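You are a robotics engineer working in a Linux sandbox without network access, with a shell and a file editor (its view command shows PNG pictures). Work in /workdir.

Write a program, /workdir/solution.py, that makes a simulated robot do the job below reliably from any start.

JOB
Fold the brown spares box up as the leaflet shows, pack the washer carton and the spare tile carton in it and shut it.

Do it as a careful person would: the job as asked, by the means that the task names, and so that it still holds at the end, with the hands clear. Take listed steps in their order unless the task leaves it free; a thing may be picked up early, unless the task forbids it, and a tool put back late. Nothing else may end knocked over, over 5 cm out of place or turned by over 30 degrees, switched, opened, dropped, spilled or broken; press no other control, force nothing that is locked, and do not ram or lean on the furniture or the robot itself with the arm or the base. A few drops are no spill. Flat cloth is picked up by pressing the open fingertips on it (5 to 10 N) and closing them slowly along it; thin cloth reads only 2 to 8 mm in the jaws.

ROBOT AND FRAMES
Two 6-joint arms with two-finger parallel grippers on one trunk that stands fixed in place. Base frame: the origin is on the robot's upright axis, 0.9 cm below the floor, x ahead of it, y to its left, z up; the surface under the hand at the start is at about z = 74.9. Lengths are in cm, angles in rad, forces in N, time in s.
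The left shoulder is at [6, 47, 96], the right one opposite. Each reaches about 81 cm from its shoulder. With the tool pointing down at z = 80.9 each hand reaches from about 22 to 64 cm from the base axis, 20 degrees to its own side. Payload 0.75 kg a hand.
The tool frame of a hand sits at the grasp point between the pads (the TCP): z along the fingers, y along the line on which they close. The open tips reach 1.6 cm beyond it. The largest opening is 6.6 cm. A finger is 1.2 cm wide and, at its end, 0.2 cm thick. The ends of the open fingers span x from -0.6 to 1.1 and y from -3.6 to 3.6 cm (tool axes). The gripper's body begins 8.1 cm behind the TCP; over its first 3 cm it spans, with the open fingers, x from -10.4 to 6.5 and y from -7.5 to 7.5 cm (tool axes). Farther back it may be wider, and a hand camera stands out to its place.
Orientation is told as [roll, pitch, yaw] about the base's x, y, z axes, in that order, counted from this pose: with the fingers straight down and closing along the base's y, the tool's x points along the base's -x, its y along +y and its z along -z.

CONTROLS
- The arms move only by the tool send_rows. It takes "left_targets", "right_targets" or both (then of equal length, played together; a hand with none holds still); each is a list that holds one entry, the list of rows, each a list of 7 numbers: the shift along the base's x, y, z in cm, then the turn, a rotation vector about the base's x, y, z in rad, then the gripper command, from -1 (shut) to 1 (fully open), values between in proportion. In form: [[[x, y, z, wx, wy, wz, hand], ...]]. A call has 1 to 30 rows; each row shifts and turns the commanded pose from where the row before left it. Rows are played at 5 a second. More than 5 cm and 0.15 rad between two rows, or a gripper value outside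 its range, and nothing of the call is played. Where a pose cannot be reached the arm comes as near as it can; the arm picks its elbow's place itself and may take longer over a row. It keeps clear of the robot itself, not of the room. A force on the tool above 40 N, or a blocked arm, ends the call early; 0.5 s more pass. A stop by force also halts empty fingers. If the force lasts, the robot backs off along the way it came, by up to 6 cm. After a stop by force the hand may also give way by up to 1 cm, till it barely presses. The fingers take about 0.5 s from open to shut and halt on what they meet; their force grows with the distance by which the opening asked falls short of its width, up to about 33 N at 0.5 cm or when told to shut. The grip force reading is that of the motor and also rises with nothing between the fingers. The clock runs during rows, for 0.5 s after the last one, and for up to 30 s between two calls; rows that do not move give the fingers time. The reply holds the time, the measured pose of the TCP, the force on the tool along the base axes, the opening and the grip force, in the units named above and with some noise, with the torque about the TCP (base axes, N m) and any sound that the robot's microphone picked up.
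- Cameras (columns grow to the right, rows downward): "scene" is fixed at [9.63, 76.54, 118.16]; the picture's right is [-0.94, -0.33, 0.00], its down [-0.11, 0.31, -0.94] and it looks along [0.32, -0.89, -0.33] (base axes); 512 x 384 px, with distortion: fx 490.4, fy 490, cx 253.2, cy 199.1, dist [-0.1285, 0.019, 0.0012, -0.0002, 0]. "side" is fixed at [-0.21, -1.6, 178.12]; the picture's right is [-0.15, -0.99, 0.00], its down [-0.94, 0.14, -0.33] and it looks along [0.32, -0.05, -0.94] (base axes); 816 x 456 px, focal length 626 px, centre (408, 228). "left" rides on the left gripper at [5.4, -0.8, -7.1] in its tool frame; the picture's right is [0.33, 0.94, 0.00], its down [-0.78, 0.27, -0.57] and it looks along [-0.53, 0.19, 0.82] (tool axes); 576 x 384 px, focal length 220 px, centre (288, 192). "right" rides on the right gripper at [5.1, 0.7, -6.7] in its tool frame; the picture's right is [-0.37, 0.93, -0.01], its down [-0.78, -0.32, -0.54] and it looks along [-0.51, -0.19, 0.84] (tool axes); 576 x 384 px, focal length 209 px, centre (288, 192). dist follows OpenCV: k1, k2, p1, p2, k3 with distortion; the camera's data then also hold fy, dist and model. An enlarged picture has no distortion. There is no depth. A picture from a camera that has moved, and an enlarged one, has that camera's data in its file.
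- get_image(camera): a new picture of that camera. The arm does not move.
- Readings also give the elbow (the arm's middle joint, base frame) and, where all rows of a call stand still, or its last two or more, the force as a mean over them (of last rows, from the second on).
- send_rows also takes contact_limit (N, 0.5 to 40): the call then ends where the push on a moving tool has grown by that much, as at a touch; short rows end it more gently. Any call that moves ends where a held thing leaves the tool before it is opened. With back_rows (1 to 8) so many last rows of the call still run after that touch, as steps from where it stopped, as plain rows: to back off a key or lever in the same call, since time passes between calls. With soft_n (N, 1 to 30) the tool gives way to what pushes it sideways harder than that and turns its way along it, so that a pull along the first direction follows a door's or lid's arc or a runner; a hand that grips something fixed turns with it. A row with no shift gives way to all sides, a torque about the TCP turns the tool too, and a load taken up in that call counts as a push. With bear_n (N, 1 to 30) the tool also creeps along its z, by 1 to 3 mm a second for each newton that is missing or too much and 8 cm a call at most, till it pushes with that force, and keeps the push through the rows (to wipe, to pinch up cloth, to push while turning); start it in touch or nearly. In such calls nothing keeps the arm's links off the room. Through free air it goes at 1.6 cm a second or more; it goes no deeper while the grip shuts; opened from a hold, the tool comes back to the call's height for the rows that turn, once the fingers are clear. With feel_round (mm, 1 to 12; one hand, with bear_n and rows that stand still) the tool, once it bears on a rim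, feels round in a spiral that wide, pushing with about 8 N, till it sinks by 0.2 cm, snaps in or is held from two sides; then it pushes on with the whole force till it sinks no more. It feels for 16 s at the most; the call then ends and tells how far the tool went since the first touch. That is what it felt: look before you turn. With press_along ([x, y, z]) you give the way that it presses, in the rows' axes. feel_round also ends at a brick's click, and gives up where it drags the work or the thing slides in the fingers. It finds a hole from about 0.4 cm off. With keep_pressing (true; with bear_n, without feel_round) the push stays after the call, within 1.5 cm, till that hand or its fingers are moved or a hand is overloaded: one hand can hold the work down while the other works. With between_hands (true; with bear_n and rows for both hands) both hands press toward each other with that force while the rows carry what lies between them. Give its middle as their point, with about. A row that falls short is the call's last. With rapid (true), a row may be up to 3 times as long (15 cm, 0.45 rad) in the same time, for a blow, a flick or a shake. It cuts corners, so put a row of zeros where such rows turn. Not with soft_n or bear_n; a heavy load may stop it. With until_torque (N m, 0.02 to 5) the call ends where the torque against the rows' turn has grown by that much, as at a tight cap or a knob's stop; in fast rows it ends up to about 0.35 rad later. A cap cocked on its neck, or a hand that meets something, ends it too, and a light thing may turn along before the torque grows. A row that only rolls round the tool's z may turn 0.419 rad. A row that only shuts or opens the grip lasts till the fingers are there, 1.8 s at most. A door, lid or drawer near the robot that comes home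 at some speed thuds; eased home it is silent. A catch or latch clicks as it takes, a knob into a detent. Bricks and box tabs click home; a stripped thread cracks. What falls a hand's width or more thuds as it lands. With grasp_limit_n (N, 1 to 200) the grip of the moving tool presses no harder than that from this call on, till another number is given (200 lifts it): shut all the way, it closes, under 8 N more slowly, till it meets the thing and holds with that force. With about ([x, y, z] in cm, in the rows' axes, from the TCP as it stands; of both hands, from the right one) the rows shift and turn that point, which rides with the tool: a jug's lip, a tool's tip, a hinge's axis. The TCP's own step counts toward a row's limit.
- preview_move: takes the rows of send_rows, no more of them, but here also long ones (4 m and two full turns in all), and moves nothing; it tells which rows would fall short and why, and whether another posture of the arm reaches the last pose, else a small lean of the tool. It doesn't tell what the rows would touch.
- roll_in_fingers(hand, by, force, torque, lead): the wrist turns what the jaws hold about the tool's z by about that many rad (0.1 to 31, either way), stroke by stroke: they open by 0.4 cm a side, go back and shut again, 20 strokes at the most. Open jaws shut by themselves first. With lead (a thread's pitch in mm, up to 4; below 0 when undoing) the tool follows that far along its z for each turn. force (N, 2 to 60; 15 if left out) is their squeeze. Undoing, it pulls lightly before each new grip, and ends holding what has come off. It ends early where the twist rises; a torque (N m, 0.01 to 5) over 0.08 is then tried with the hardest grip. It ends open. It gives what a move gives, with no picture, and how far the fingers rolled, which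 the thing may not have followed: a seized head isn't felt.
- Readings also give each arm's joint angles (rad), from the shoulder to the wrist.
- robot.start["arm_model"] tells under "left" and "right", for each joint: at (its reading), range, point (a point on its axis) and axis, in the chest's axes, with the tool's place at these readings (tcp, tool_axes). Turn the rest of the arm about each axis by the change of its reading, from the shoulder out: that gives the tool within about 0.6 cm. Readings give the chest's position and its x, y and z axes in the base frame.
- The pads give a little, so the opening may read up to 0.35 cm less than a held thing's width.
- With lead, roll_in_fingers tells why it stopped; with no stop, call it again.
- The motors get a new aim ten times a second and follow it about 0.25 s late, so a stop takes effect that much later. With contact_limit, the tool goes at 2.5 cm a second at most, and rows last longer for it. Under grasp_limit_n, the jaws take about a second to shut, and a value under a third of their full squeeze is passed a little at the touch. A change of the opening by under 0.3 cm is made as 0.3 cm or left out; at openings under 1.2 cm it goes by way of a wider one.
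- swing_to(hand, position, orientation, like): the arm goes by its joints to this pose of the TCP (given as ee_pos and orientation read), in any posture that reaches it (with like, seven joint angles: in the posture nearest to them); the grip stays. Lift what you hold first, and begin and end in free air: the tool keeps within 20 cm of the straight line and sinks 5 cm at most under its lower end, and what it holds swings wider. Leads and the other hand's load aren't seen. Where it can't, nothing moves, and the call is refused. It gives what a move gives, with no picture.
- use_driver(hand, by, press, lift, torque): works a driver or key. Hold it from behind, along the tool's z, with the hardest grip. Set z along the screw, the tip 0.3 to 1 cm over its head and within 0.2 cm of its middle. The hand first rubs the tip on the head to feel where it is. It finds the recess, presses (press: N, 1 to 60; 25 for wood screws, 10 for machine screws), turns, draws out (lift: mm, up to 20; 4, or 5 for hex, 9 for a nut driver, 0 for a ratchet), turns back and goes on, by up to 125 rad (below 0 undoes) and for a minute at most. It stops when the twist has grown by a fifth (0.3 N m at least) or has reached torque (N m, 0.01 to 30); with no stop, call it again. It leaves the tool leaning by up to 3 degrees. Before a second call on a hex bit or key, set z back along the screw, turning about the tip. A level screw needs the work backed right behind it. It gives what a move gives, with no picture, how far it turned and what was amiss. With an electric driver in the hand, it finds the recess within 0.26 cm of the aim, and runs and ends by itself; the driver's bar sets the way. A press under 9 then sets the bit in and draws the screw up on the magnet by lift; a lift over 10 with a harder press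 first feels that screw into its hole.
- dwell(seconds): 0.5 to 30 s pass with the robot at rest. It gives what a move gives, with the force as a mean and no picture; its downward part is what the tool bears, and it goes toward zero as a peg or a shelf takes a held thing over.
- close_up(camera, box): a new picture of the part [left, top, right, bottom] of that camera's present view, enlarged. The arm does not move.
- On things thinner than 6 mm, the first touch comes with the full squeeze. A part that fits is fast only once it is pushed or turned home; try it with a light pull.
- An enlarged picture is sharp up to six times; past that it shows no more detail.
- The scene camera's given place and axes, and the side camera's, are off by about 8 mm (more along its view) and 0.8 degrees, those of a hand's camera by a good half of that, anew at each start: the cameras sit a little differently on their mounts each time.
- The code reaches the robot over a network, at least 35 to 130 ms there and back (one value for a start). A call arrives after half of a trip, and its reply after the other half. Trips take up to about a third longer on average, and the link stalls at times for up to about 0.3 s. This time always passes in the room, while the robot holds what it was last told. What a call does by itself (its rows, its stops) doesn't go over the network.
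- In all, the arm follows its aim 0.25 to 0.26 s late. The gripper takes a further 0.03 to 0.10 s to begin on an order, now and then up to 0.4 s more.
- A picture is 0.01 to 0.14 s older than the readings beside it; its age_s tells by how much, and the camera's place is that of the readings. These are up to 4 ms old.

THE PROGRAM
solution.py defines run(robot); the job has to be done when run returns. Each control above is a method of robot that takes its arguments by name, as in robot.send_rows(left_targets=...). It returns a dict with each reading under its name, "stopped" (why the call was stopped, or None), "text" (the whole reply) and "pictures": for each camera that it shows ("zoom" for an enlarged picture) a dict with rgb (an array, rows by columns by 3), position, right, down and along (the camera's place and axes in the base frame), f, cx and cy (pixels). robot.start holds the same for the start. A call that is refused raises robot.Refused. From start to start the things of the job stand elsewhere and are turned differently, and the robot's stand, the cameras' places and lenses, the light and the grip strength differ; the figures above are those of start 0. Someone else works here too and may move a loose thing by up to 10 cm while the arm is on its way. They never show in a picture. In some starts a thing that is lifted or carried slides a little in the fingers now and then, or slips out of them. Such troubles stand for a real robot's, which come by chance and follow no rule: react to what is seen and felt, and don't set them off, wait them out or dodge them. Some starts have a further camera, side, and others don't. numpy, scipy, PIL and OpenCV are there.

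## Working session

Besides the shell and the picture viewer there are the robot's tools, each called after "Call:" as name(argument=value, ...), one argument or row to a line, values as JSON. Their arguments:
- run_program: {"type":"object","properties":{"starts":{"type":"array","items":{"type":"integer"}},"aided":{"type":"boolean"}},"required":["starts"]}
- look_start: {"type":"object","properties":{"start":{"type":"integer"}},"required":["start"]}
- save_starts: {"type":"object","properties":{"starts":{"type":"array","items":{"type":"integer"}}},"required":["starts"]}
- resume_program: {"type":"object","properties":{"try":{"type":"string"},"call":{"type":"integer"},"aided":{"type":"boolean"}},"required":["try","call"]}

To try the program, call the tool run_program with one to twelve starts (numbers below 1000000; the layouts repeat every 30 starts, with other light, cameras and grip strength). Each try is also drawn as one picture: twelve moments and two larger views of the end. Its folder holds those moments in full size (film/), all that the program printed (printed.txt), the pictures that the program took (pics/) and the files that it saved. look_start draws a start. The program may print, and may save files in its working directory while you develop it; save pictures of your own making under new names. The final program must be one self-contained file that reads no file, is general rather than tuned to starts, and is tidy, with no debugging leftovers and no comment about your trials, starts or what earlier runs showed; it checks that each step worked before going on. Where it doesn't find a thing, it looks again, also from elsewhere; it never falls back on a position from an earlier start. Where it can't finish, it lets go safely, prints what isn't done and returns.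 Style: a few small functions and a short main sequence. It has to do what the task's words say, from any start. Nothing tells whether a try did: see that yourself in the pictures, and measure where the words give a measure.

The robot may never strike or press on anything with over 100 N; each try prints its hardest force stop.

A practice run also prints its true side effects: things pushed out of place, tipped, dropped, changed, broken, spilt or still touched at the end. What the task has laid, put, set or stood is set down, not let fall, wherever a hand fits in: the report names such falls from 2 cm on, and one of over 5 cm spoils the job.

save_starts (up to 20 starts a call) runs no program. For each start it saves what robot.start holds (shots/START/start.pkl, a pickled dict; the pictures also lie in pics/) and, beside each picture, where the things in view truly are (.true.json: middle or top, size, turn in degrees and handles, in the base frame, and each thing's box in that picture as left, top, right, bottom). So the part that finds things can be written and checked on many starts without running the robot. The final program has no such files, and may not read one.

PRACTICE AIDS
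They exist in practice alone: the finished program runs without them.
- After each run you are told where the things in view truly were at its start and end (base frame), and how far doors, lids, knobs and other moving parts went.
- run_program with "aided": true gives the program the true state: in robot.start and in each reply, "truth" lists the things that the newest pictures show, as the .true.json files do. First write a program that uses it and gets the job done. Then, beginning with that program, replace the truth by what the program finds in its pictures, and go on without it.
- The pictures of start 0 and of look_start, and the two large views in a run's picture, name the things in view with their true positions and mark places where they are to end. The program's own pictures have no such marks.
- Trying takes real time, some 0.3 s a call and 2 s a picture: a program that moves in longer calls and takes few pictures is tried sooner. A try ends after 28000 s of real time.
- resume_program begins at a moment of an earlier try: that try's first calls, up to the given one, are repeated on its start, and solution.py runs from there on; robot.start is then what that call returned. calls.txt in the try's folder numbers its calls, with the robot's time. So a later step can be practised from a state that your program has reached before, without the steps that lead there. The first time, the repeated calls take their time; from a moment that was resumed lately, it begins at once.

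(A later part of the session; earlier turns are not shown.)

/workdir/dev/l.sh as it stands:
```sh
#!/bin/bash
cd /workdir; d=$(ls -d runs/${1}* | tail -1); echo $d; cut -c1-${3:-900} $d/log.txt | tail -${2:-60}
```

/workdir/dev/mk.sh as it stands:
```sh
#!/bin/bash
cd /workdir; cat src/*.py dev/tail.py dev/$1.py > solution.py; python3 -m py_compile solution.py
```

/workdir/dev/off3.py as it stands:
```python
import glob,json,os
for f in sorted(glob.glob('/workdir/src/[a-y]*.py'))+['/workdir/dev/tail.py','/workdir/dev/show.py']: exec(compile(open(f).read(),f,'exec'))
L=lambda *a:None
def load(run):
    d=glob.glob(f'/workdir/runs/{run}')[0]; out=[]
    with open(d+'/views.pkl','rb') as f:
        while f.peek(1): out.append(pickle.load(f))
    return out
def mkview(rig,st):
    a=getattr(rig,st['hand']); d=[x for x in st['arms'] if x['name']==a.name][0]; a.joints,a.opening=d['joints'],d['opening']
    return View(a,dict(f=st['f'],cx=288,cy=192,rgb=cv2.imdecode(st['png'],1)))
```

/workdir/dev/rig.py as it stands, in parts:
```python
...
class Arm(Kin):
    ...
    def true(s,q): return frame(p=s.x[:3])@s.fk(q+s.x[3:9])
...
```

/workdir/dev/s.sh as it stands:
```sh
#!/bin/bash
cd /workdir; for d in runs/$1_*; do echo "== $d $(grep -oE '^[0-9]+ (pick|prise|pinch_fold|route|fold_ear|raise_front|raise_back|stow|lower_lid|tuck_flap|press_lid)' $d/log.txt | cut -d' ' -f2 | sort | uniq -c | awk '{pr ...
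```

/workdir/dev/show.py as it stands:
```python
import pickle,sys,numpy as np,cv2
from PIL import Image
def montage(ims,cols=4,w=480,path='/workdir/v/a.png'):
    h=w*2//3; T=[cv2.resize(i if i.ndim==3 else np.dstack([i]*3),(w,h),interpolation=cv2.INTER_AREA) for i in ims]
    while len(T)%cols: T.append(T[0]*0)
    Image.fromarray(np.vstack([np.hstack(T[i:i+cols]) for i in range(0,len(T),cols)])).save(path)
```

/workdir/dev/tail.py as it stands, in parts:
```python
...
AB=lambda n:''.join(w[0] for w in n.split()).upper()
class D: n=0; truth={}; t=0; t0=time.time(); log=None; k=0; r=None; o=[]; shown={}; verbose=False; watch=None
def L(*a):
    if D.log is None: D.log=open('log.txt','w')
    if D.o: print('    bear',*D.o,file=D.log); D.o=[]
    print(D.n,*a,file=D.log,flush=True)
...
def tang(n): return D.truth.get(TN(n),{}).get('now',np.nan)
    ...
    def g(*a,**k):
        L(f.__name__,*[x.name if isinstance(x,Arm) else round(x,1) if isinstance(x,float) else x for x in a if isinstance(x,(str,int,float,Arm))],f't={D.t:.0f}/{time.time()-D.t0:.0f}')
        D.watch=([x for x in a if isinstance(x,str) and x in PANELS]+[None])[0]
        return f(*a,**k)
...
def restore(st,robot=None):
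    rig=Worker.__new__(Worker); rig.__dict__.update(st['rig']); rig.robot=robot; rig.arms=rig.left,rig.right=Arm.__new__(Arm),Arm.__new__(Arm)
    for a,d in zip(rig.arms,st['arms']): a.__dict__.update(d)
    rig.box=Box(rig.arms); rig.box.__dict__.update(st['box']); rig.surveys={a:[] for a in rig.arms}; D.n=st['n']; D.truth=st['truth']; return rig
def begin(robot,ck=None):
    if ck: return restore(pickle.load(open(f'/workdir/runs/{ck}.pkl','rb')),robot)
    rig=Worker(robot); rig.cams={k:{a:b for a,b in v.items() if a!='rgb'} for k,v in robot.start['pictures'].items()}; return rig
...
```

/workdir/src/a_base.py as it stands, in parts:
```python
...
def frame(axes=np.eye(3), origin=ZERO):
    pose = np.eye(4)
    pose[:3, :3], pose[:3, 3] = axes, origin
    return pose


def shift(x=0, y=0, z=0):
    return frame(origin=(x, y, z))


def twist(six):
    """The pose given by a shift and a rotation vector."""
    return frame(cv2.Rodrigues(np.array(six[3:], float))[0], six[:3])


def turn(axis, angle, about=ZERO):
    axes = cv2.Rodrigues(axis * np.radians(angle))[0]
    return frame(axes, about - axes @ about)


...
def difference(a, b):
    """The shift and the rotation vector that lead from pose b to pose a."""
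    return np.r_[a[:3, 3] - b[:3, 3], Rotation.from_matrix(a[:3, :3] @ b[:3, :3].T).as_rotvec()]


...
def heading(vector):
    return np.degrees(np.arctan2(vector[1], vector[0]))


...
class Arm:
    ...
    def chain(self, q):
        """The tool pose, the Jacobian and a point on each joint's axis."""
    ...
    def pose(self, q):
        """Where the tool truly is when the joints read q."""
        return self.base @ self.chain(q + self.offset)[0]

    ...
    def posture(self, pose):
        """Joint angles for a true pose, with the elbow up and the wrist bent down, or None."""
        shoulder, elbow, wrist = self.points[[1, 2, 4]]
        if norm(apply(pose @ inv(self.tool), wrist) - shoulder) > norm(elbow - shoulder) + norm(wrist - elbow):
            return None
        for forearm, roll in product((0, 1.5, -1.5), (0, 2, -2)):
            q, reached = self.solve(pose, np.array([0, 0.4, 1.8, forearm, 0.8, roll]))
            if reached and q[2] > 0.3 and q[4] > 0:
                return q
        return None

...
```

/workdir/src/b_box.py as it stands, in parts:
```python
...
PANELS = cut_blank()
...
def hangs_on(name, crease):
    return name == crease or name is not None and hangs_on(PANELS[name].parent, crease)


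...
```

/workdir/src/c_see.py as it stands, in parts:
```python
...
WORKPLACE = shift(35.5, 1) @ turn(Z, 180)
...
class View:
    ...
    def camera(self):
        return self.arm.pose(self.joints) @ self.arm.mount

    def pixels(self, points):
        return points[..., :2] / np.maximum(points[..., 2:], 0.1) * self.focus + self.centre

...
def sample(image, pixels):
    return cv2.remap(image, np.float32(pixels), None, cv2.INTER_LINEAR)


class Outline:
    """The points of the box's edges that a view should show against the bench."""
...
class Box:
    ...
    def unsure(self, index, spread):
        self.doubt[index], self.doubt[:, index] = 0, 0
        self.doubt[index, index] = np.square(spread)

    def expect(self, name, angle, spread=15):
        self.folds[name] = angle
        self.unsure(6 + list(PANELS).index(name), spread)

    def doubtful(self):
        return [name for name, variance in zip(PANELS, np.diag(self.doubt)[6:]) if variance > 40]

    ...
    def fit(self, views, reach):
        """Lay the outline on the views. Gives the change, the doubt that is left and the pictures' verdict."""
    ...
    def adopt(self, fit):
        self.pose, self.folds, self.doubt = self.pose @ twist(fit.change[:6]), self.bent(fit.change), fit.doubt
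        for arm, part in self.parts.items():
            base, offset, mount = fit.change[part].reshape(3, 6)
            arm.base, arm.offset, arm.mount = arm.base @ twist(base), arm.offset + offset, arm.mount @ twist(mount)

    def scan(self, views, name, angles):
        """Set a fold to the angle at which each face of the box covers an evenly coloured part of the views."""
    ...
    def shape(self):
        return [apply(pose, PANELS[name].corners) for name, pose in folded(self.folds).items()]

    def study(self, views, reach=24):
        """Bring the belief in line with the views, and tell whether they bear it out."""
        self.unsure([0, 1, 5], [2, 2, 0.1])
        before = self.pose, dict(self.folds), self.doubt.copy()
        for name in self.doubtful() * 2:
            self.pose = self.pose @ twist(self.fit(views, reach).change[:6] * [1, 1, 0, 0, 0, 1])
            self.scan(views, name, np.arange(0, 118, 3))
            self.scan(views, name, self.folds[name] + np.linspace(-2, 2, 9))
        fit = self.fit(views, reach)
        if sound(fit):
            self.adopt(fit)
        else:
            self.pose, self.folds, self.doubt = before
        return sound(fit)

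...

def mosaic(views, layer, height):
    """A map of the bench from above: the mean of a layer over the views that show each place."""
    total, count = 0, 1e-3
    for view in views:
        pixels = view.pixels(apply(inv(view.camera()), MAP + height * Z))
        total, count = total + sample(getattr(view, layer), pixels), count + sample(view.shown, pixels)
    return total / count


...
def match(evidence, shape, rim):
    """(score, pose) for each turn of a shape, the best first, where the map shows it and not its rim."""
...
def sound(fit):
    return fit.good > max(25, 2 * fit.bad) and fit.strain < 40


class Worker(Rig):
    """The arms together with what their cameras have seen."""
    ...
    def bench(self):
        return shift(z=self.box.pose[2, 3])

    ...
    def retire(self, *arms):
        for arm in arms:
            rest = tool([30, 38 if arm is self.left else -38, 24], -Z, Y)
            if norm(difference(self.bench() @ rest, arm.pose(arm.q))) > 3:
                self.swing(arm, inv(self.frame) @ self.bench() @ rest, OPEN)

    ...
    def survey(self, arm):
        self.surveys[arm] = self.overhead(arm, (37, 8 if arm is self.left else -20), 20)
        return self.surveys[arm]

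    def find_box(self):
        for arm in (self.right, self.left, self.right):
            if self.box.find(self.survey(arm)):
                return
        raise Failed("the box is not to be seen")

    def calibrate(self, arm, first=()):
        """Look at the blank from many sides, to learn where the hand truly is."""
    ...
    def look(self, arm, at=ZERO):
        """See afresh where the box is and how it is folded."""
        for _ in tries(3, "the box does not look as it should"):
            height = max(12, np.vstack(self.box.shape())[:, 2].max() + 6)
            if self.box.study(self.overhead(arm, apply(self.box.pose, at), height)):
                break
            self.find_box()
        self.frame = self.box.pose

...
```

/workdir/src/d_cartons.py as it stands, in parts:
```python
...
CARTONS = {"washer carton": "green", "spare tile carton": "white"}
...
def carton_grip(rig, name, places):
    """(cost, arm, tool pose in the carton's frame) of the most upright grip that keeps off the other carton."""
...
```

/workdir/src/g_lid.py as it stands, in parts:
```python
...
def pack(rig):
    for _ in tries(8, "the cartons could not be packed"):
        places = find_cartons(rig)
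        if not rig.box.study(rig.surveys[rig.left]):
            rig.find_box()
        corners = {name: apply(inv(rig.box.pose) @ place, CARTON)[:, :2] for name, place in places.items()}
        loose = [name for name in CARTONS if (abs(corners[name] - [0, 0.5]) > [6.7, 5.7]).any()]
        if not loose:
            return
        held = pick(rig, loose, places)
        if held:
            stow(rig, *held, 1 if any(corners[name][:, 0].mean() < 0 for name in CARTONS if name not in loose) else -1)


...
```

View /workdir/v/a.png

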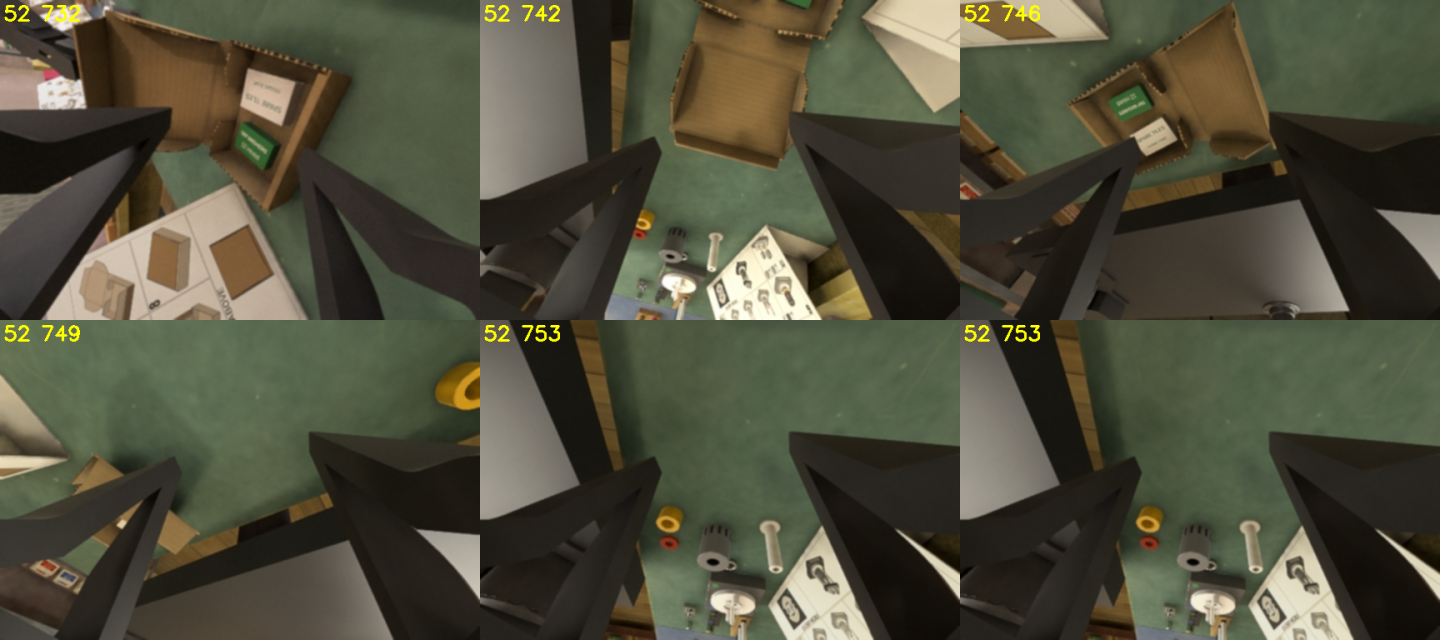

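```bash
cd /workdir && dev/s.sh 072 60 | grep ==; for s in 30 33 35 39 45 52; do echo == $s; sed '/CK pack/q' runs/072_start$s/log.txt | grep -E 'look|unsound' | awk '{split($6,a,","); if (a[1]^2+a[2]^2>1.5 || a[3]^2>25 || $2=="unsound") print}' | cut -c1-130; done; sed -n 1,22p runs/072_start35/log.txt | cut -c1-200
```

```text
== runs/072_start30 fold_ear:4 lower_lid:1 pick:4 pinch_fold:4 press_lid:1 prise:4 raise_back:1 raise_front:1 route:2 stow:2 tuck_flap:2 
== runs/072_start33 fold_ear:4 lower_lid:1 pick:5 pinch_fold:4 press_lid:3 prise:4 raise_back:1 raise_front:1 route:2 stow:2 tuck_flap:1 
== runs/072_start35 fold_ear:4 lower_lid:2 pick:5 pinch_fold:4 press_lid:1 prise:4 raise_back:1 raise_front:1 route:2 stow:2 tuck_flap:1 
== runs/072_start39 fold_ear:4 lower_lid:1 pick:5 pinch_fold:4 prise:4 raise_back:1 raise_front:1 route:2 stow:2 
== runs/072_start45 fold_ear:4 lower_lid:1 pick:5 pinch_fold:5 press_lid:1 prise:5 raise_back:1 raise_front:1 route:2 stow:2 tuck_flap:1 
== runs/072_start52 fold_ear:4 lower_lid:1 pick:3 pinch_fold:5 prise:4 raise_back:1 raise_front:1 route:2 stow:2 
== 30
11   unsound right 3 140 238 3
11   look r (37.4,-24.9,-122) moved -0.1,-1.8,2 fit 306/44/2 
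41   unsound left 1 0 0 0
49   unsound left 1 24 1 1
== 33
12   unsound right 3 131 196 10
12   look r (42.9,-19.9,-96) moved -0.6,3.1,4 fit 306/22/3 
42   unsound left 1 0 0 0
== 35
12   unsound right 3 175 257 8
42   unsound left 1 0 0 0
81   unsound right 3 138 315 0
113   unsound left 1 0 0 0
== 39
12   unsound right 3 146 225 3
12   look r (33.5,-24.6,-135) moved -0.9,1.3,1 fit 311/39/1 
40   unsound left 1 0 0 0
== 45
12   unsound right 3 171 221 3
12   look r (35.2,-12.3,-171) moved 2.1,-3.4,-3 fit 404/52/3 
== 52
12   unsound right 3 166 253 4
12   look r (44.9,-17.3,21) moved 1.8,0.4,1 fit 388/43/1 
12   unsound right 3 175 257 8
12   look r (44.6,-23.2,-110) moved -1.1,0.3,-2 fit 352/66/1 
42   unsound left 1 0 0 0
61   !! left hand out of reach, approached as far as the arm can row 8 (row 8: joint 2 at its end (1 is at the shoulder); short by 0.4 cm and 0.017 rad)
65   !! stopped stopped in row 21 (left hand): the arm was blocked; the commanded pose is now the measured one
65   !! left hand out of reach, approached as far as the arm can row 20 (row 20: joint 2, 6 at its end (1 is at the shoulder); short by 0.3 cm and 0.017 rad)
65 TROUBLE play < catch_up < swing < views < calibrate < get_bearings < carry_out stopped in row 21 (left hand): the arm was blocked; the commanded pose is now the measured 
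69   !! stopped stopped in row 30 (left hand): the arm was blocked; the commanded pose is now the measured one
69 TROUBLE play < swing < retire < get_bearings < carry_out stopped in row 30 (left hand): the arm was blocked; the commanded pose is now the measured 
81   unsound right 3 138 315 0
81   look r (44.6,-22.9,-108) moved 0.2,0.1,0 fit 340/51/0 
113   unsound left 1 0 0 0
131 CK get_bearings  t=412/242
140 pick t=441/259
144   jaws l 0 6 -> 4.1 4.4 [ 1.  -0.7  1.3] [-0.3   0.    0.05]
145 set_aside left t=455/268
157 pick t=488/289
163   jaws l 0 6 -> 5.03 4.0 [-4.4  6.7  0.9] [-0.25  0.37 -0.32]
164 set_aside left t=510/303
177 CK clear_workplace  t=546/326
177 route t=546/326
194   look r (44.5,-22.8,-107) moved 0.0,0.0,0 fit 308/22/0 
```

```bash
cd /workdir && cat > dev/u10.py <<'E'
exec(open('/workdir/dev/off3.py').read())
for run in sys.argv[1:]:
  print(run)
  for st in load(run):
    if st['hand']=='left' and st['n']<132:
        rig=restore(st); a=rig.left; P,J,pts=a.chain(a.joints)
        print(st['n'],a.joints,P[:3,3],'elbow',pts[2],'wrist',pts[4])
print(a.range.T)
E
python3 dev/u10.py 072_start35 | cut -c1-150; sed -n '58,70p' runs/072_start35/calls.txt; ls runs/072_start35/film
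```

```text
072_start35
37 [ 0.87  0.56  1.19 -0.    1.4  -2.05] [38.53  8.54 93.15] elbow [ 19.48  31.02 118.31] wrist [ 38.54   8.44 113.12]
40 [0.91 0.42 1.4  0.   1.32 0.01] [34.43 10.01 93.35] elbow [ 16.82  32.96 120.92] wrist [ 34.54   9.98 113.32]
42 [0.96 0.55 1.18 0.   1.4  2.06] [34.93  5.74 93.42] elbow [ 17.97  29.96 118.39] wrist [ 34.99   5.76 113.39]
46 [ 1.26  1.2   0.34 -0.46  1.55  2.68] [33.32 -8.51 84.78] elbow [ 15.29  18.38 101.46] wrist [ 24.56 -10.13 102.65]
50 [0.8  1.12 0.41 0.59 1.65 1.31] [39.1  -2.83 88.53] elbow [ 26.63  25.82 103.79] wrist [ 47.56   4.36 105.13]
53 [1.08 1.19 0.37 0.07 1.59 1.03] [32.98 -6.37 81.89] elbow [ 20.16  20.48 101.57] wrist [ 34.31  -5.98 101.81]
56 [1.04 1.24 0.07 0.07 1.44 0.15] [ 38.82 -11.41  89.59] elbow [ 21.38  20.9  100.17] wrist [ 36.1   -4.06 107.95]
59 [ 1.    1.25  0.04  0.05  2.18 -0.57] [34.04  2.22 89.42] elbow [22.49 21.54 99.88] wrist [ 38.15  -2.61 108.35]
62 [ 1.19  1.25  0.03 -0.29  1.92 -1.21] [32.52 -4.49 89.28] elbow [17.3  18.84 99.85] wrist [ 28.01  -7.83 108.44]
108 [ 0.85  0.54  1.19  0.07  1.4  -2.11] [38.2   8.29 93.76] elbow [ 19.61  31.51 118.58] wrist [ 39.15   9.29 113.68]
111 [ 0.89  0.42  1.4   0.07  1.33 -0.06] [34.26  9.76 93.88] elbow [ 17.03  33.29 121.  ] wrist [ 35.31  10.61 113.8 ]
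113 [0.94 0.55 1.17 0.08 1.42 1.99] [34.64  5.49 94.11] elbow [ 18.27  30.29 118.47] wrist [ 35.84   6.38 114.02]
116 [ 1.27  1.07  0.61 -0.45  1.42  2.74] [31.82 -7.72 83.8 ] elbow [ 14.54  19.1  105.15] wrist [ 23.28  -9.4  101.77]
119 [0.86 1.19 0.27 0.6  1.7  1.33] [35.86 -5.15 88.41] elbow [ 25.49  24.14 101.68] wrist [ 44.85   1.45 104.97]
121 [1.07 1.16 0.4  0.07 1.59 1.03] [33.25 -6.14 82.99] elbow [ 20.24  20.76 102.61] wrist [ 34.56  -5.61 102.91]
123 [1.09 1.13 0.35 0.07 1.27 0.13] [ 35.96 -13.16  88.01] elbow [ 19.73  20.72 103.47] wrist [ 33.57  -5.74 106.39]
125 [ 0.99  1.09  0.48  0.05  1.93 -0.6 ] [33.82  2.71 86.04] elbow [ 22.08  22.46 104.62] wrist [ 38.53  -2.63 104.69]
127 [ 1.25  1.17  0.45 -0.47  1.64 -1.06] [32.69 -4.97 83.28] elbow [ 15.36  18.59 102.36] wrist [ 24.75  -9.87 100.93]
131 [ 0.76  1.19  0.35  0.59  1.56 -2.78] [42.53 -2.91 85.89] elbow [ 27.82  26.31 101.54] wrist [ 49.58   5.68 102.48]
[[-3.05 -1.82  0.03 -3.05 -1.83 -3.05]
 [ 3.05  1.22  3.11  3.05  2.2   3.05]]
58 186.7 s send_rows
59 186.8 s get_image
60 191.3 s send_rows
61 193.5 s send_rows
62 193.5 s get_image
63 200.3 s send_rows
64 201.9 s send_rows
65 207.0 s send_rows
66 207.9 s send_rows
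67 209.1 s send_rows
68 211.0 s send_rows
69 218.1 s send_rows
70 224.7 s send_rows
00_0s.png
01_62s.png
02_122s.png
03_211s.png
04_345s.png
05_546s.png
06_772s.png
07_1016s.png
08_1256s.png
09_1544s.png
10_1901s.png
11_2295s.png
```

View /workdir/runs/072_start35/film/03_211s.png

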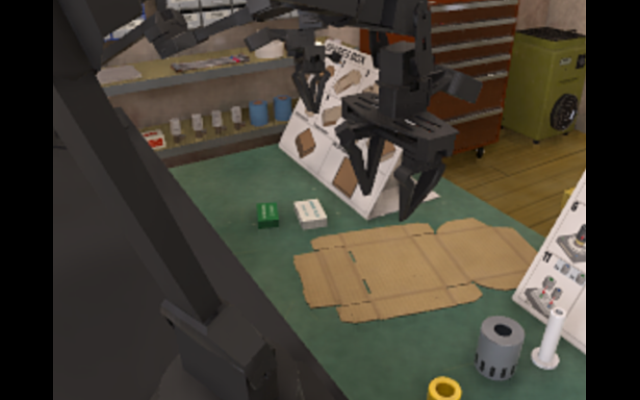

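```bash
cd /workdir && cat > dev/u11.py <<'E'
exec(open('/workdir/dev/off3.py').read())
for f in sorted(glob.glob(f'/workdir/runs/{sys.argv[1]}*/ck_{sys.argv[2]}.pkl')):
    rig=restore(pickle.load(open(f,'rb'))); print(f.split('/')[-2],*[f'{a.name[0]} {a.offset.round(3)} {a.base[:3,3]}' for a in rig.arms])
E
python3 dev/u11.py 072 pack
```

```text
072_start30 l [ 0.   -0.01 -0.    0.01  0.   -0.01] [-0.31  0.02 -0.03] r [-0.02 -0.   -0.01  0.06  0.03  0.05] [ 0.19  0.17 -0.05]
072_start33 l [-0.    0.    0.   -0.01  0.01  0.04] [0.51 0.1  0.04] r [ 0.02  0.    0.   -0.05 -0.05  0.07] [-0.25 -0.12 -0.01]
072_start35 l [ 0.01  0.02 -0.   -0.06  0.    0.05] [ 0.08  0.2  -0.02] r [ 0.01  0.   -0.01  0.02 -0.02 -0.03] [ 0.01 -0.23  0.09]
072_start39 l [-0.    0.01 -0.   -0.01  0.02 -0.  ] [0.17 0.26 0.04] r [ 0.01  0.    0.   -0.02 -0.02  0.02] [-0.12 -0.24 -0.05]
072_start45 l [-0.01  0.01  0.    0.03 -0.05  0.01] [-0.96  0.53  0.01] r [-0.02 -0.    0.    0.08  0.02  0.03] [ 0.46  0.09 -0.07]
072_start52 l [ 0.04  0.01 -0.01 -0.14 -0.04  0.01] [-0.23 -0.31 -0.11] r [ 0.01 -0.   -0.01 -0.01 -0.02 -0.03] [0.19 0.17 0.17]
```

```bash
cd /workdir && ls shots | wc -l; ls shots/3 shots/3/pics; grep -l carton_grip dev/*.py; python3 -c "
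import json,glob
for f in glob.glob('/workdir/shots/3/pics/*scene*.true.json'): print(str(json.load(open(f)))[:700])"
```

```text
52
shots/3:
pics
start.pkl

shots/3/pics:
000_left.json
000_left.png
000_left.true.json
000_right.json
000_right.png
000_right.true.json
000_scene.json
000_scene.png
000_scene.true.json
000_side.json
000_side.png
000_side.true.json
dev/u6.py
{'time_s': 0.0, 'things': [{'name': 'brown spares box', 'centre': [41.7, -19.6, 73.9], 'size': [15.3, 13.3, 0.3], 'yaw': -98.0, 'tilt': 0, 'foot_top_z': [73.8, 74.1], 'box': [274, 214, 356, 241]}, {'name': 'washer carton', 'centre': [48.4, 2.2, 74.8], 'size': [7.0, 4.2, 2.0], 'yaw': 52.0, 'tilt': 0, 'foot_top_z': [73.8, 75.8], 'box': [228, 239, 270, 260]}, {'name': 'brown spares box inside', 'top': [41.9, -19.6, 74.1], 'size': [12.6, 9.6], 'yaw': -98.0}, {'name': 'spare tile carton', 'centre': [35.8, 9.3, 74.7], 'size': [7.5, 4.8, 1.9], 'yaw': -49.0, 'tilt': 0, 'foot_top_z': [73.8, 75.7], 'box': [277, 258, 320, 289]}, {'name': 'leaflet', 'centre': [53.9, -62.7, 87.0], 'size': [42.0, 19.3, 26
```

```bash
cd /workdir && cat > dev/u12.py <<'E'
exec(open('/workdir/dev/off3.py').read())
class R: pass
for s in range(30):
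    R.start=pickle.load(open(f'/workdir/shots/{s}/start.pkl','rb')); rig=Worker(R); T={}; lf={}
    for f in glob.glob(f'/workdir/shots/{s}/pics/*.true.json'):
        for t in json.load(open(f))['things']:
            T[t['name']]=t
            if t['name']=='leaflet': lf[tuple(t['centre'][:2])]=t['yaw']
    rig.frame=rig.bench(); places={n:shift(*T[n]['centre'][:2])@turn(Z,T[n]['yaw']) for n in CARTONS}; o=[]
    for n in CARTONS:
        try: c,a,g=carton_grip(rig,n,places); o.append(f"{T[n]['centre'][:2]} {a.name[0]} {c:.0f} q2={min(a.posture(rig.frame@p)[2] for p in (places[n]@g,shift(z=3)@places[n]@g,places[n]@g@shift(z=-8))):.2f}")
        except Failed: o.append(f"{T[n]['centre'][:2]} NONE")
    b=T['brown spares box']; print(s,b['centre'][:2],b['yaw'],'|',' | '.join(o))
E
sed -i 's/q\[2\] > 0.3 and/q[2] > 0.5 and/' src/a_base.py; python3 dev/u12.py
```

```text
0 [37.8, -25.7] -126.0 | [31.9, 4.8] l 0 q2=1.37 | [44.1, -9.9] l 30 q2=0.68
1 [40.5, -9.6] -104.0 | [38.7, 25.0] l 0 q2=1.87 | [42.2, 12.1] l 0 q2=1.32
2 [34.3, -8.6] -88.0 | [44.2, 11.6] l 0 q2=1.21 | [40.5, 23.1] l 0 q2=1.76
3 [41.7, -19.6] -98.0 | [48.4, 2.2] l 36 q2=0.85 | [35.8, 9.3] l 0 q2=1.45
4 [36.4, -12.4] -93.0 | [49.7, 8.1] l 0 q2=0.63 | [54.1, 17.4] l 0 q2=0.88
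5 [44.4, -23.2] -108.0 | [33.1, 2.7] l 0 q2=1.22 | [40.5, -1.6] l 12 q2=0.59
6 [37.2, -13.5] -87.0 | [30.1, 13.2] l 0 q2=1.79 | [44.1, 23.0] l 0 q2=1.62
7 [35.4, -13.6] -100.0 | [32.5, 9.5] l 0 q2=1.57 | [49.6, 8.1] l 0 q2=0.63
8 [33.1, -5.4] -90.0 | [26.7, 15.9] l 0 q2=1.96 | [41.3, 19.8] l 0 q2=1.64
9 [32.9, -24.2] -136.0 | [32.3, -3.3] l 0 q2=0.84 | [40.6, -8.4] l 51 q2=0.58
10 [36.3, -19.1] -100.0 | [37.9, 9.1] l 0 q2=1.38 | [46.7, -3.6] l 27 q2=0.60
11 [36.8, -7.2] -114.0 | [36.9, 13.8] l 0 q2=1.60 | [48.3, 8.0] l 0 q2=0.74
12 [36.9, -17.5] -91.0 | [34.4, 8.1] l 0 q2=1.45 | [45.4, 2.8] l 0 q2=0.50
13 [37.5, -13.4] -87.0 | [36.4, 19.3] l 0 q2=1.80 | [39.8, 5.4] l 0 q2=1.10
14 [39.4, -20.9] -81.0 | [30.4, -1.8] l 0 q2=1.03 | [44.9, 0.9] l 15 q2=0.56
15 [36.4, -13.3] -174.0 | [29.7, 14.6] l 0 q2=1.84 | [47.5, 10.8] l 0 q2=1.00
16 [34.0, -18.8] -99.0 | [44.6, 6.2] l 0 q2=0.88 | [27.3, -1.2] l 0 q2=1.17
17 [36.7, -11.8] -93.0 | [33.0, 19.5] l 0 q2=1.91 | [48.4, 7.5] l 0 q2=0.71
18 [37.8, -28.6] -98.0 | [38.8, -7.8] l 30 q2=0.78 | [45.4, 0.6] l 15 q2=0.83
19 [31.1, -7.0] -90.0 | [45.2, 9.3] l 0 q2=1.04 | [31.3, 19.4] l 0 q2=1.96
20 [32.6, -14.6] -84.0 | [38.8, 10.9] l 0 q2=1.42 | [34.1, 24.7] l 0 q2=2.03
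21 [37.3, -16.8] -103.0 | [33.0, 2.8] l 0 q2=1.23 | [39.9, 9.1] l 0 q2=1.29
22 [44.3, -16.8] 23.0 | [37.7, 21.9] l 0 q2=1.83 | [47.1, 23.2] l 0 q2=1.49
23 [41.5, -15.0] -103.0 | [34.0, 4.2] l 0 q2=1.27 | [47.9, 9.8] l 0 q2=0.92
24 [32.3, -18.2] -96.0 | [42.5, 11.5] l 0 q2=1.29 | [42.1, -0.2] l 0 q2=0.51
25 [33.1, -1.1] -98.0 | [30.9, 19.5] l 0 q2=1.98 | [42.1, 13.7] l 0 q2=1.39
26 [37.5, -24.6] -77.0 | [39.3, -1.4] l 0 q2=0.56 | [48.2, 0.8] l 15 q2=0.84
27 [46.3, -20.1] -110.0 | [32.5, -2.6] l 0 q2=0.89 | [48.1, 4.5] l 12 q2=0.53
28 [41.6, -27.1] -124.0 | [44.8, 4.1] l 0 q2=0.70 | [40.7, -6.2] l 15 q2=0.75
29 [36.8, -16.2] -108.0 | [43.9, 8.3] l 0 q2=1.06 | [32.6, 6.0] l 0 q2=1.41
```

```bash
cd /workdir && sed -i 's/q\[2\] > 0.5 and/q[2] > 0.3 and/' src/a_base.py; cat > dev/g3.py <<'E'
def go(robot):
    rig=begin(robot); rig.retire(*rig.arms); rig.find_box(); rig.calibrate(rig.right); first=rig.survey(rig.left)
    pl=rig.play
    def play(tracks,**k):
        try: pl(tracks,**k)
        finally:
            a=rig.left
            if a in tracks: L('q',a.q,'read',a.joints,'aim-read',difference(a.aim,a.read)[:3],'min q2',round(min(t[0][2] for t in tracks[a]),2),'max q1',round(max(t[0][1] for t in tracks[a]),2))
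    rig.play=play
    rig.calibrate(rig.left,first)
E
dev/mk.sh g3
```

```text
(no output)
```

Call:
run_program(
  starts=[35],
  aided=true,
)

```text
start 35: the program ran to its end; ended at 197 s after 64 calls; force stops 0; side effects: none; picture: runs/075_start35/film.png
truly, at the start (base frame, cm): brown spares box middle [44.4, -23.2, 73.4], turned -108.0 degrees; washer carton middle [33.1, 2.7, 74.2], turned 67.0 degrees; brown spares box inside top [44.6, -23.2, 73.6], turned -108.0 degrees; spare tile carton middle [40.5, -1.6, 74.3], turned -106.0 degrees; brown spares box left front ear middle [38.8, -10.9, 73.4], turned to -0.0 degrees (shut 90.0, open 0.0); valve housing middle [42.6, -48.3, 76.6], turned -119.0 degrees; brown spares box right side middle [41.3, -32.6, 73.4], turned to -0.0 degrees (shut 90.0, open 0.0); leaflet middle [59.9, 12.1, 86.6], turned -92.0 degrees; brown spares box right back ear middle [49.8, -35.3, 73.4], turned to 0.0 degrees (shut 90.0, open 0.0); brown spares box right front ear middle [32.6, -29.7, 73.4], turned to -0.0 degrees (shut 90.0, open 0.0); plunger tube middle [49.2, -51.6, 77.7], turned -69.0 degrees; brown spares box left side middle [47.5, -13.7, 73.4], turned to -0.0 degrees (shut 90.0, open 0.0); yellow float middle [31.8, -49.4, 74.9], turned -83.0 degrees; brown spares box inner wall middle [31.1, -18.8, 73.4], turned to 0.0 degrees (shut 90.0, open 0.0); brown spares box back wall middle [52.9, -25.9, 73.4], turned to -0.0 degrees (shut 90.0, open 0.0); brown spares box wall top middle [33.5, -19.6, 73.4], turned to -0.0 degrees (shut 90.0, open 0.0)
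truly, at the end (base frame, cm): brown spares box middle [44.4, -23.2, 73.4], turned -108.0 degrees; washer carton middle [33.1, 2.7, 74.2], turned 67.0 degrees; brown spares box inside top [44.6, -23.2, 73.6], turned -108.0 degrees; spare tile carton middle [40.5, -1.6, 74.3], turned -106.0 degrees; brown spares box left front ear middle [38.8, -10.9, 73.4], turned to -0.0 degrees (shut 90.0, open 0.0); brown spares box left side middle [47.5, -13.7, 73.4], turned to -0.0 degrees (shut 90.0, open 0.0); brown spares box front wall middle [35.9, -20.4, 73.4], turned to -0.0 degrees (shut 90.0, open 0.0); brown spares box wall top middle [33.5, -19.6, 73.4], turned to -0.0 degrees (shut 90.0, open 0.0); brown spares box left back ear middle [55.9, -16.5, 73.4], turned to 0.0 degrees (shut 90.0, open 0.0); brown spares box inner wall middle [31.1, -18.8, 73.4], turned to 0.0 degrees (shut 90.0, open 0.0); leaflet middle [59.9, 12.1, 86.6], turned -92.0 degrees; yellow float middle [31.8, -49.4, 74.9], turned -83.0 degrees; brown spares box right front ear middle [32.6, -29.7, 73.4], turned to -0.0 degrees (shut 90.0, open 0.0); valve housing middle [42.6, -48.3, 76.6], turned -119.0 degrees; brown spares box back wall middle [52.9, -25.9, 73.4], turned to -0.0 degrees (shut 90.0, open 0.0); brown spares box right side middle [41.3, -32.6, 73.4], turned to -0.0 degrees (shut 90.0, open 0.0)
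truly, parts that move: brown spares box left front ear turns from 90 (shut) to 0 (open) degrees: -0 at the start, -0 to -0 on the way, -0 at the end; brown spares box right side turns from 90 (shut) to 0 (open) degrees: -0 at the start, -0 to -0 on the way, -0 at the end; brown spares box right back ear turns from 90 (shut) to 0 (open) degrees: 0 at the start, 0 to 0 on the way, 0 at the end; brown spares box right front ear turns from 90 (shut) to 0 (open) degrees: -0 at the start, -0 to -0 on the way, -0 at the end; brown spares box left side turns from 90 (shut) to 0 (open) degrees: -0 at the start, -0 to -0 on the way, -0 at the end; brown spares box inner wall turns from 90 (shut) to 0 (open) degrees: 0 at the start, 0 to 0 on the way, 0 at the end; brown spares box back wall turns from 90 (shut) to 0 (open) degrees: -0 at the start, -0 to -0 on the way, -0 at the end; brown spares box wall top turns from 90 (shut) to 0 (open) degrees: -0 at the start, -0 to -0 on the way, -0 at the end
```

```bash
cd /workdir && dev/l.sh 075 40 200
```

```text
runs/075_start35
12   unsound right 3 171 258 8
12   look r (44.6,-23.2,-110) moved -1.1,0.3,-2 fit 350/55/1 
43   unsound left 1 0 0 0
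45 q [ 1.26  1.17  0.44 -0.46  1.49  2.71] read [ 1.25  1.17  0.43 -0.46  1.49  2.72] aim-read [-0.16 -0.44  1.21] min q2 0.44 max q1 1.17
48 q [0.8  1.13 0.4  0.59 1.63 1.3 ] read [0.8  1.16 0.34 0.59 1.66 1.33] aim-read [0.41 0.12 1.31] min q2 0.4 max q1 1.17
50 q [1.08 1.13 0.47 0.07 1.54 1.03] read [1.08 1.15 0.44 0.07 1.56 1.04] aim-read [-0.13 -0.46  1.66] min q2 0.41 max q1 1.13
51 q [1.08 1.13 0.47 0.07 1.54 1.03] read [1.08 1.16 0.36 0.07 1.61 1.03] aim-read [-0.15 -0.29  1.28] min q2 0.44 max q1 1.15
53 q [1.04 1.1  0.4  0.07 1.25 0.13] read [1.04 1.22 0.12 0.07 1.4  0.15] aim-read [0.53 0.04 1.14] min q2 0.4 max q1 1.12
54 q [1.04 1.1  0.4  0.07 1.25 0.13] read [1.04 1.24 0.08 0.07 1.42 0.15] aim-read [0.38 0.05 1.61] min q2 0.12 max q1 1.22
56 q [ 0.99  1.08  0.5   0.06  1.9  -0.61] read [ 0.99  1.24  0.2   0.06  2.08 -0.59] aim-read [0.08 0.22 1.22] min q2 0.42 max q1 1.09
57 q [ 0.99  1.08  0.5   0.06  1.9  -0.61] read [ 0.99  1.26  0.14  0.06  2.1  -0.59] aim-read [-0.22 -0.11  2.14] min q2 0.2 max q1 1.24
59 q [ 1.26  1.17  0.45 -0.48  1.64 -1.06] read [ 1.25  1.1   0.58 -0.46  1.55 -1.03] aim-read [-0.01 -0.55  1.45] min q2 0.45 max q1 1.17
62 q [ 0.76  1.16  0.45  0.59  1.5  -2.81] read [ 0.75  1.2   0.41  0.62  1.54 -2.81] aim-read [ 0.64 -0.38  1.8 ] min q2 0.43 max q1 1.17
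63 q [ 0.76  1.16  0.45  0.59  1.5  -2.81] read [ 0.76  1.16  0.43  0.6   1.51 -2.82] aim-read [-0.19 -0.45  1.68] min q2 0.41 max q1 1.2
64 END  t=197/143
```

```bash
cd /workdir && sed -i 's/q\[2\] > 0.3 and/q[2] > 0.55 and/' src/a_base.py; python3 dev/u12.py | grep -E 'NONE| r '; cat > dev/u13.py <<'E'
exec(open('/workdir/dev/off3.py').read())
T=[]
def trial(S,n,bw,lid,how):
    ss=[s for s in S if s['n']<=n][-3:]; good=[s for s in S if s['n']<=n][-1]; rig=restore(ss[-1]); V=[mkview(rig,s) for s in ss]; b=rig.box
    for x in PANELS:
        if tang(x)==tang(x): b.folds[x]=tang(x)
    b.expect('back wall',bw); b.expect('lid',lid); b.pose=shift(y=3,z=b.pose[2,3])@WORKPLACE; t=time.time(); ok=getattr(b,how)(V); tr=D.truth['brown spares box']
    print(n,V[0].arm.name,how,bw,lid,ok,D.fit.good,D.fit.bad,b.pose[:2,3],round(heading(b.pose[:,0])),'true',tr['centre'][:2],tr['yaw'],*[f'{AB(x)}={b.folds[x]:.0f}/{tang(x):.0f}' for x in ('back wall','lid')],round(time.time()-t,1))
    return V,b
for run,ns in (('072_start52',(746,753,762)),('072_start39',(737,744,753)),('072_start35',(805,)),('072_start33',(770,777,786))):
    S=load(run); truth={}
    for s in S: truth={**truth,**s['truth']}; s['truth']=truth
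    print(run,[ (s['n'],s['hand'][0]) for s in S if ns[0]-8<s['n']<ns[-1]+5])
    for n in ns:
        for bw,lid in ((63,40),(40,10)): V,b=trial(S,n,bw,lid,'find')
        T.append(np.uint8(127+127*mosaic(V,'card',b.pose[2,3])))
montage(T,4,384)
E
python3 dev/u13.py
```

```text
072_start52 [(742, 'r'), (744, 'r'), (746, 'r'), (749, 'r'), (751, 'r'), (753, 'r'), (758, 'l'), (760, 'l'), (762, 'l')]
746 right find 63 40 False 152 218 [36.2  1.6] -172 true [34.5, 12.5] -175.0 BW=63/36 L=40/7 2.3
746 right find 40 10 False 95 227 [33.2  0.4] -92 true [34.5, 12.5] -175.0 BW=40/36 L=10/7 2.2
753 right find 63 40 False 17 28 [20.3 11.2] -84 true [34.5, 12.5] -175.0 BW=63/36 L=40/7 1.6
753 right find 40 10 False 31 81 [81.8 -6.5] 176 true [34.5, 12.5] -175.0 BW=40/36 L=10/7 1.6
762 left find 63 40 False 94 199 [35.9  0.1] 0 true [34.5, 12.5] -175.0 BW=63/36 L=40/7 2.6
762 left find 40 10 False 99 233 [36.2  1.6] -172 true [34.5, 12.5] -175.0 BW=40/36 L=10/7 2.1
072_start39 [(733, 'r'), (735, 'r'), (737, 'r'), (740, 'r'), (742, 'r'), (744, 'r'), (746, 'r'), (749, 'r'), (751, 'r'), (753, 'r'), (755, 'r'), (757, 'r')]
737 right find 63 40 False 118 188 [35.3  1. ] 180 true [35.3, 11.6] -175.0 BW=63/38 L=40/12 2.5
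737 right find 40 10 False 85 96 [46.7 38.8] 84 true [35.3, 11.6] -175.0 BW=40/38 L=10/12 1.7
744 right find 63 40 False 41 35 [ 59.9 -55.7] -92 true [35.3, 11.6] -175.0 BW=63/38 L=40/12 1.7
744 right find 40 10 False 41 22 [ 55.4 -55.4] -92 true [35.3, 11.6] -175.0 BW=40/38 L=10/12 1.7
753 right find 63 40 False 25 143 [ 78.2 -40.4] 80 true [35.3, 11.6] -175.0 BW=63/38 L=40/12 1.7
753 right find 40 10 False 41 102 [ 78.5 -30.2] 172 true [35.3, 11.6] -175.0 BW=40/38 L=10/12 1.7
072_start35 [(803, 'r'), (806, 'r'), (809, 'r')]
805 left find 63 40 False 121 276 [37.1 -4.1] 8 true [35.6, 11.5] -174.0 BW=63/37 L=40/10 2.3
805 left find 40 10 False 143 202 [ 38.9 -13.1] 12 true [35.6, 11.5] -174.0 BW=40/37 L=10/10 2.2
072_start33 [(764, 'r'), (767, 'r'), (770, 'r'), (773, 'r'), (775, 'r'), (777, 'r'), (782, 'l'), (784, 'l'), (786, 'l')]
770 right find 63 40 True 220 50 [36.42  4.73] 1 true [36.3, 4.7] -180.0 BW=106/88 L=85/96 2.2
770 right find 40 10 False 154 139 [32.6  5.8] -92 true [36.3, 4.7] -180.0 BW=40/88 L=10/96 2.4
777 right find 63 40 False 0 43 [66.2 11.8] -92 true [36.3, 4.7] -180.0 BW=63/88 L=40/96 1.7
777 right find 40 10 False 0 38 [65.6  0.1] -8 true [36.3, 4.7] -180.0 BW=40/88 L=10/96 1.8
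786 left find 63 40 False 194 169 [36.2  1.9] 0 true [36.3, 4.7] -180.0 BW=63/88 L=40/96 3.4
786 left find 40 10 False 196 160 [32.3  3.1] -92 true [36.3, 4.7] -180.0 BW=40/88 L=10/96 2.6
```

View /workdir/v/a.png

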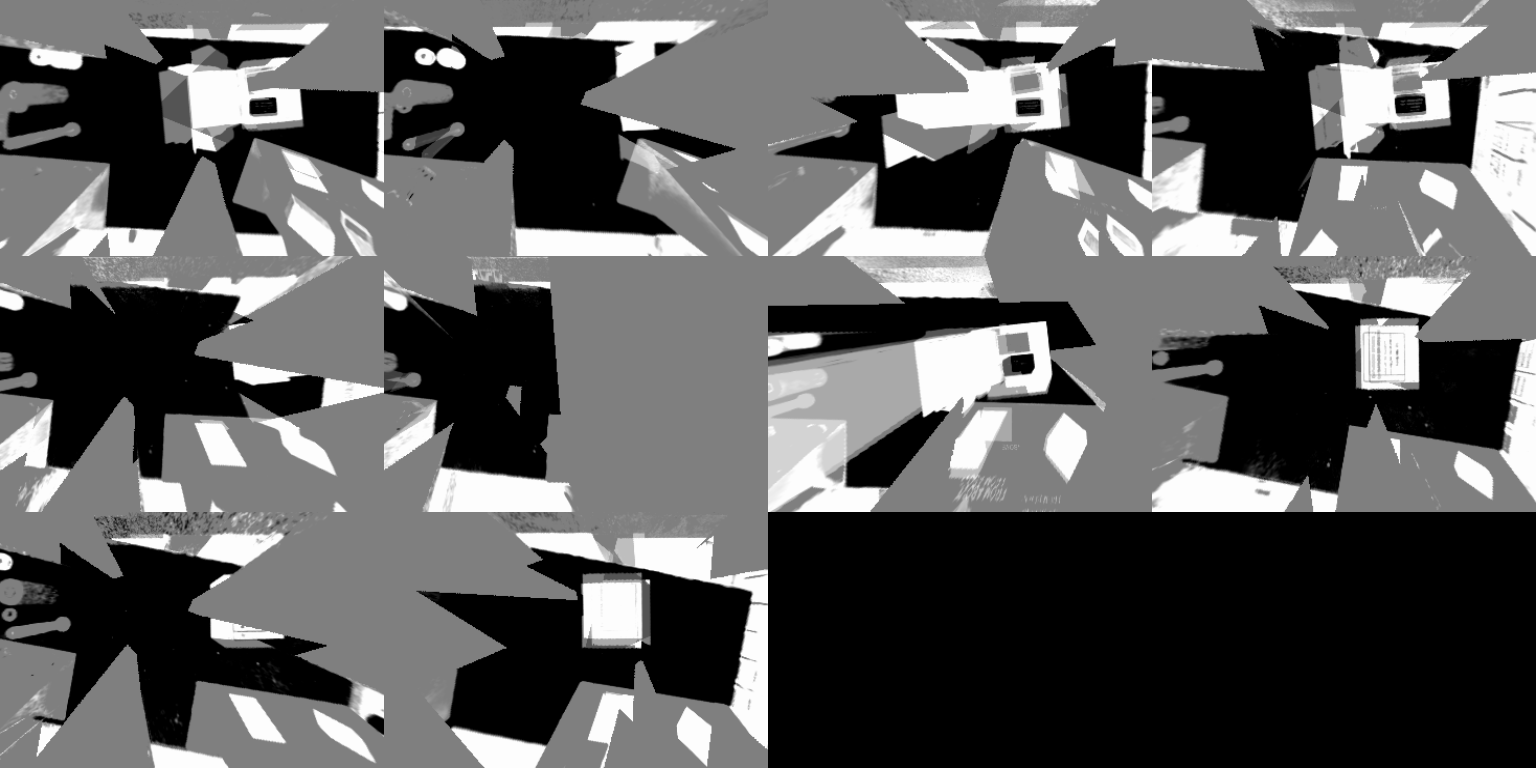

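```bash
cd /workdir && python3 - <<'E'
p='src/c_see.py'; s=open(p).read()
a=s.index('    def study(self'); b=s.index('def mosaic(')
s=s[:a]+'''    def study(self, views, pose, reach=24):
        """Bring the belief in line with the views, from a guess at the pose, if they bear it out."""
        self.unsure([0, 1, 5], [2, 2, 0.1])
        before, self.pose = (self.pose, dict(self.folds), self.doubt.copy()), pose
        for name in self.doubtful() * 2:
            self.pose = self.pose @ twist(self.fit(views, reach).change[:6] * [1, 1, 0, 0, 0, 1])
            self.scan(views, name, np.arange(0, 118, 3))
            self.scan(views, name, self.folds[name] + np.linspace(-2, 2, 9))
        fit = self.fit(views, reach)
        if sound(fit):
            self.adopt(fit)
        else:
            self.pose, self.folds, self.doubt = before
        return sound(fit)

    def moved(self, views):
        """The pose near the believed one at which the views best show the edges that are not in doubt."""
        poses = np.array([self.pose @ shift(x, y) @ turn(Z, yaw)
                          for x, y, yaw in product(range(-12, 13), range(-12, 13), range(-36, 37, 6))])
        scores, loose = 0, [name for name, crease in product(PANELS, self.doubtful()) if hangs_on(name, crease)]
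        for view in views:
            seen, card = inv(view.camera()) @ poses, cv2.GaussianBlur(view.card, (0, 0), 3)
            outline = Outline(view, inv(view.camera()) @ self.pose, self.folds)
            at = view.pixels(outline.points @ seen[:, :3, :3].transpose(0, 2, 1) + seen[:, None, :3, 3])
            inside, outside = (sample(card, at + step * outline.across) for step in (-5, 5))
            scores += np.minimum(inside, -outside) @ ~np.isin(outline.names, loose)
        return poses[scores.argmax()]

    def follow(self, views):
        """See the box where it is believed to be, or else near there."""
        return self.study(views, self.pose) or self.study(views, self.moved(views), 12)

    def find(self, views):
        """Search the whole bench for the blank, either way round."""
        last, fits = self.pose, []
        matches = match(mosaic(views, "card", last[2, 3]), self.shape(), 2.5)
        for _ in range(2):
            self.pose = shift(z=last[2, 3]) @ matches[0][1]
            self.unsure([0, 1, 5], [2, 2, 0.1])
            fits.append((self.pose, self.fit(views, 36)))
            matches = [(score, pose) for score, pose in matches if pose[:3, 0] @ self.pose[:3, 0] < 0]
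        self.pose = last
        return self.study(views, max(fits, key=lambda entry: entry[1].good - entry[1].bad)[0], 36)


'''+s[b:]
s=s.replace("if self.box.study(self.overhead","if self.box.follow(self.overhead")
open(p,'w').write(s)
p='src/g_lid.py'; s=open(p).read()
s=s.replace("rig.box.study(","rig.box.follow(")
open(p,'w').write(s)
E
sed -i "s/'find')/'follow')/; s/^montage.*//" dev/u13.py; python3 dev/u13.py
```

```text
072_start52 [(742, 'r'), (744, 'r'), (746, 'r'), (749, 'r'), (751, 'r'), (753, 'r'), (758, 'l'), (760, 'l'), (762, 'l')]
746 right follow 63 40 True 305 118 [35.23 12.86] -175 true [34.5, 12.5] -175.0 BW=5/36 L=42/7 4.1
746 right follow 40 10 True 455 0 [35.29 12.91] -175 true [34.5, 12.5] -175.0 BW=34/36 L=9/7 4.0
753 right follow 63 40 True 76 22 [35.33 15.38] -175 true [34.5, 12.5] -175.0 BW=12/36 L=30/7 2.3
753 right follow 40 10 True 94 9 [35.17 13.23] -175 true [34.5, 12.5] -175.0 BW=32/36 L=10/7 2.2
762 left follow 63 40 True 326 77 [35.31 12.79] -175 true [34.5, 12.5] -175.0 BW=13/36 L=41/7 3.9
762 left follow 40 10 True 403 6 [35.3  12.78] -175 true [34.5, 12.5] -175.0 BW=34/36 L=9/7 3.9
072_start39 [(733, 'r'), (735, 'r'), (737, 'r'), (740, 'r'), (742, 'r'), (744, 'r'), (746, 'r'), (749, 'r'), (751, 'r'), (753, 'r'), (755, 'r'), (757, 'r')]
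737 right follow 63 40 True 288 120 [34.92 11.73] -174 true [35.3, 11.6] -175.0 BW=17/38 L=38/12 3.7
737 right follow 40 10 True 428 3 [34.94 11.77] -174 true [35.3, 11.6] -175.0 BW=42/38 L=6/12 1.7
744 right follow 63 40 True 90 22 [34.57 13.41] -173 true [35.3, 11.6] -175.0 BW=19/38 L=32/12 2.2
744 right follow 40 10 True 109 17 [34.99 10.86] -174 true [35.3, 11.6] -175.0 BW=47/38 L=3/12 1.0
753 right follow 63 40 False 0 0 [35.5  4. ] 180 true [35.3, 11.6] -175.0 BW=63/38 L=40/12 2.0
753 right follow 40 10 False 0 0 [35.5  4. ] 180 true [35.3, 11.6] -175.0 BW=40/38 L=10/12 2.0
072_start35 [(803, 'r'), (806, 'r'), (809, 'r')]
805 left follow 63 40 True 323 132 [35.21 11.6 ] -173 true [35.6, 11.5] -174.0 BW=13/37 L=31/10 3.2
805 left follow 40 10 True 322 121 [35.22 11.64] -173 true [35.6, 11.5] -174.0 BW=48/37 L=6/10 3.5
072_start33 [(764, 'r'), (767, 'r'), (770, 'r'), (773, 'r'), (775, 'r'), (777, 'r'), (782, 'l'), (784, 'l'), (786, 'l')]
770 right follow 63 40 True 270 2 [36.41  4.89] -179 true [36.3, 4.7] -180.0 BW=87/88 L=100/96 1.5
770 right follow 40 10 True 270 2 [36.41  4.89] -179 true [36.3, 4.7] -180.0 BW=87/88 L=100/96 1.5
777 right follow 63 40 True 106 0 [36.38  4.87] -179 true [36.3, 4.7] -180.0 BW=119/88 L=63/96 0.9
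777 right follow 40 10 True 106 0 [36.38  4.87] -179 true [36.3, 4.7] -180.0 BW=119/88 L=63/96 1.0
786 left follow 63 40 True 290 123 [36.49  4.79] -179 true [36.3, 4.7] -180.0 BW=-2/88 L=-2/96 1.5
786 left follow 40 10 True 290 123 [36.49  4.79] -179 true [36.3, 4.7] -180.0 BW=-2/88 L=-2/96 1.5
```

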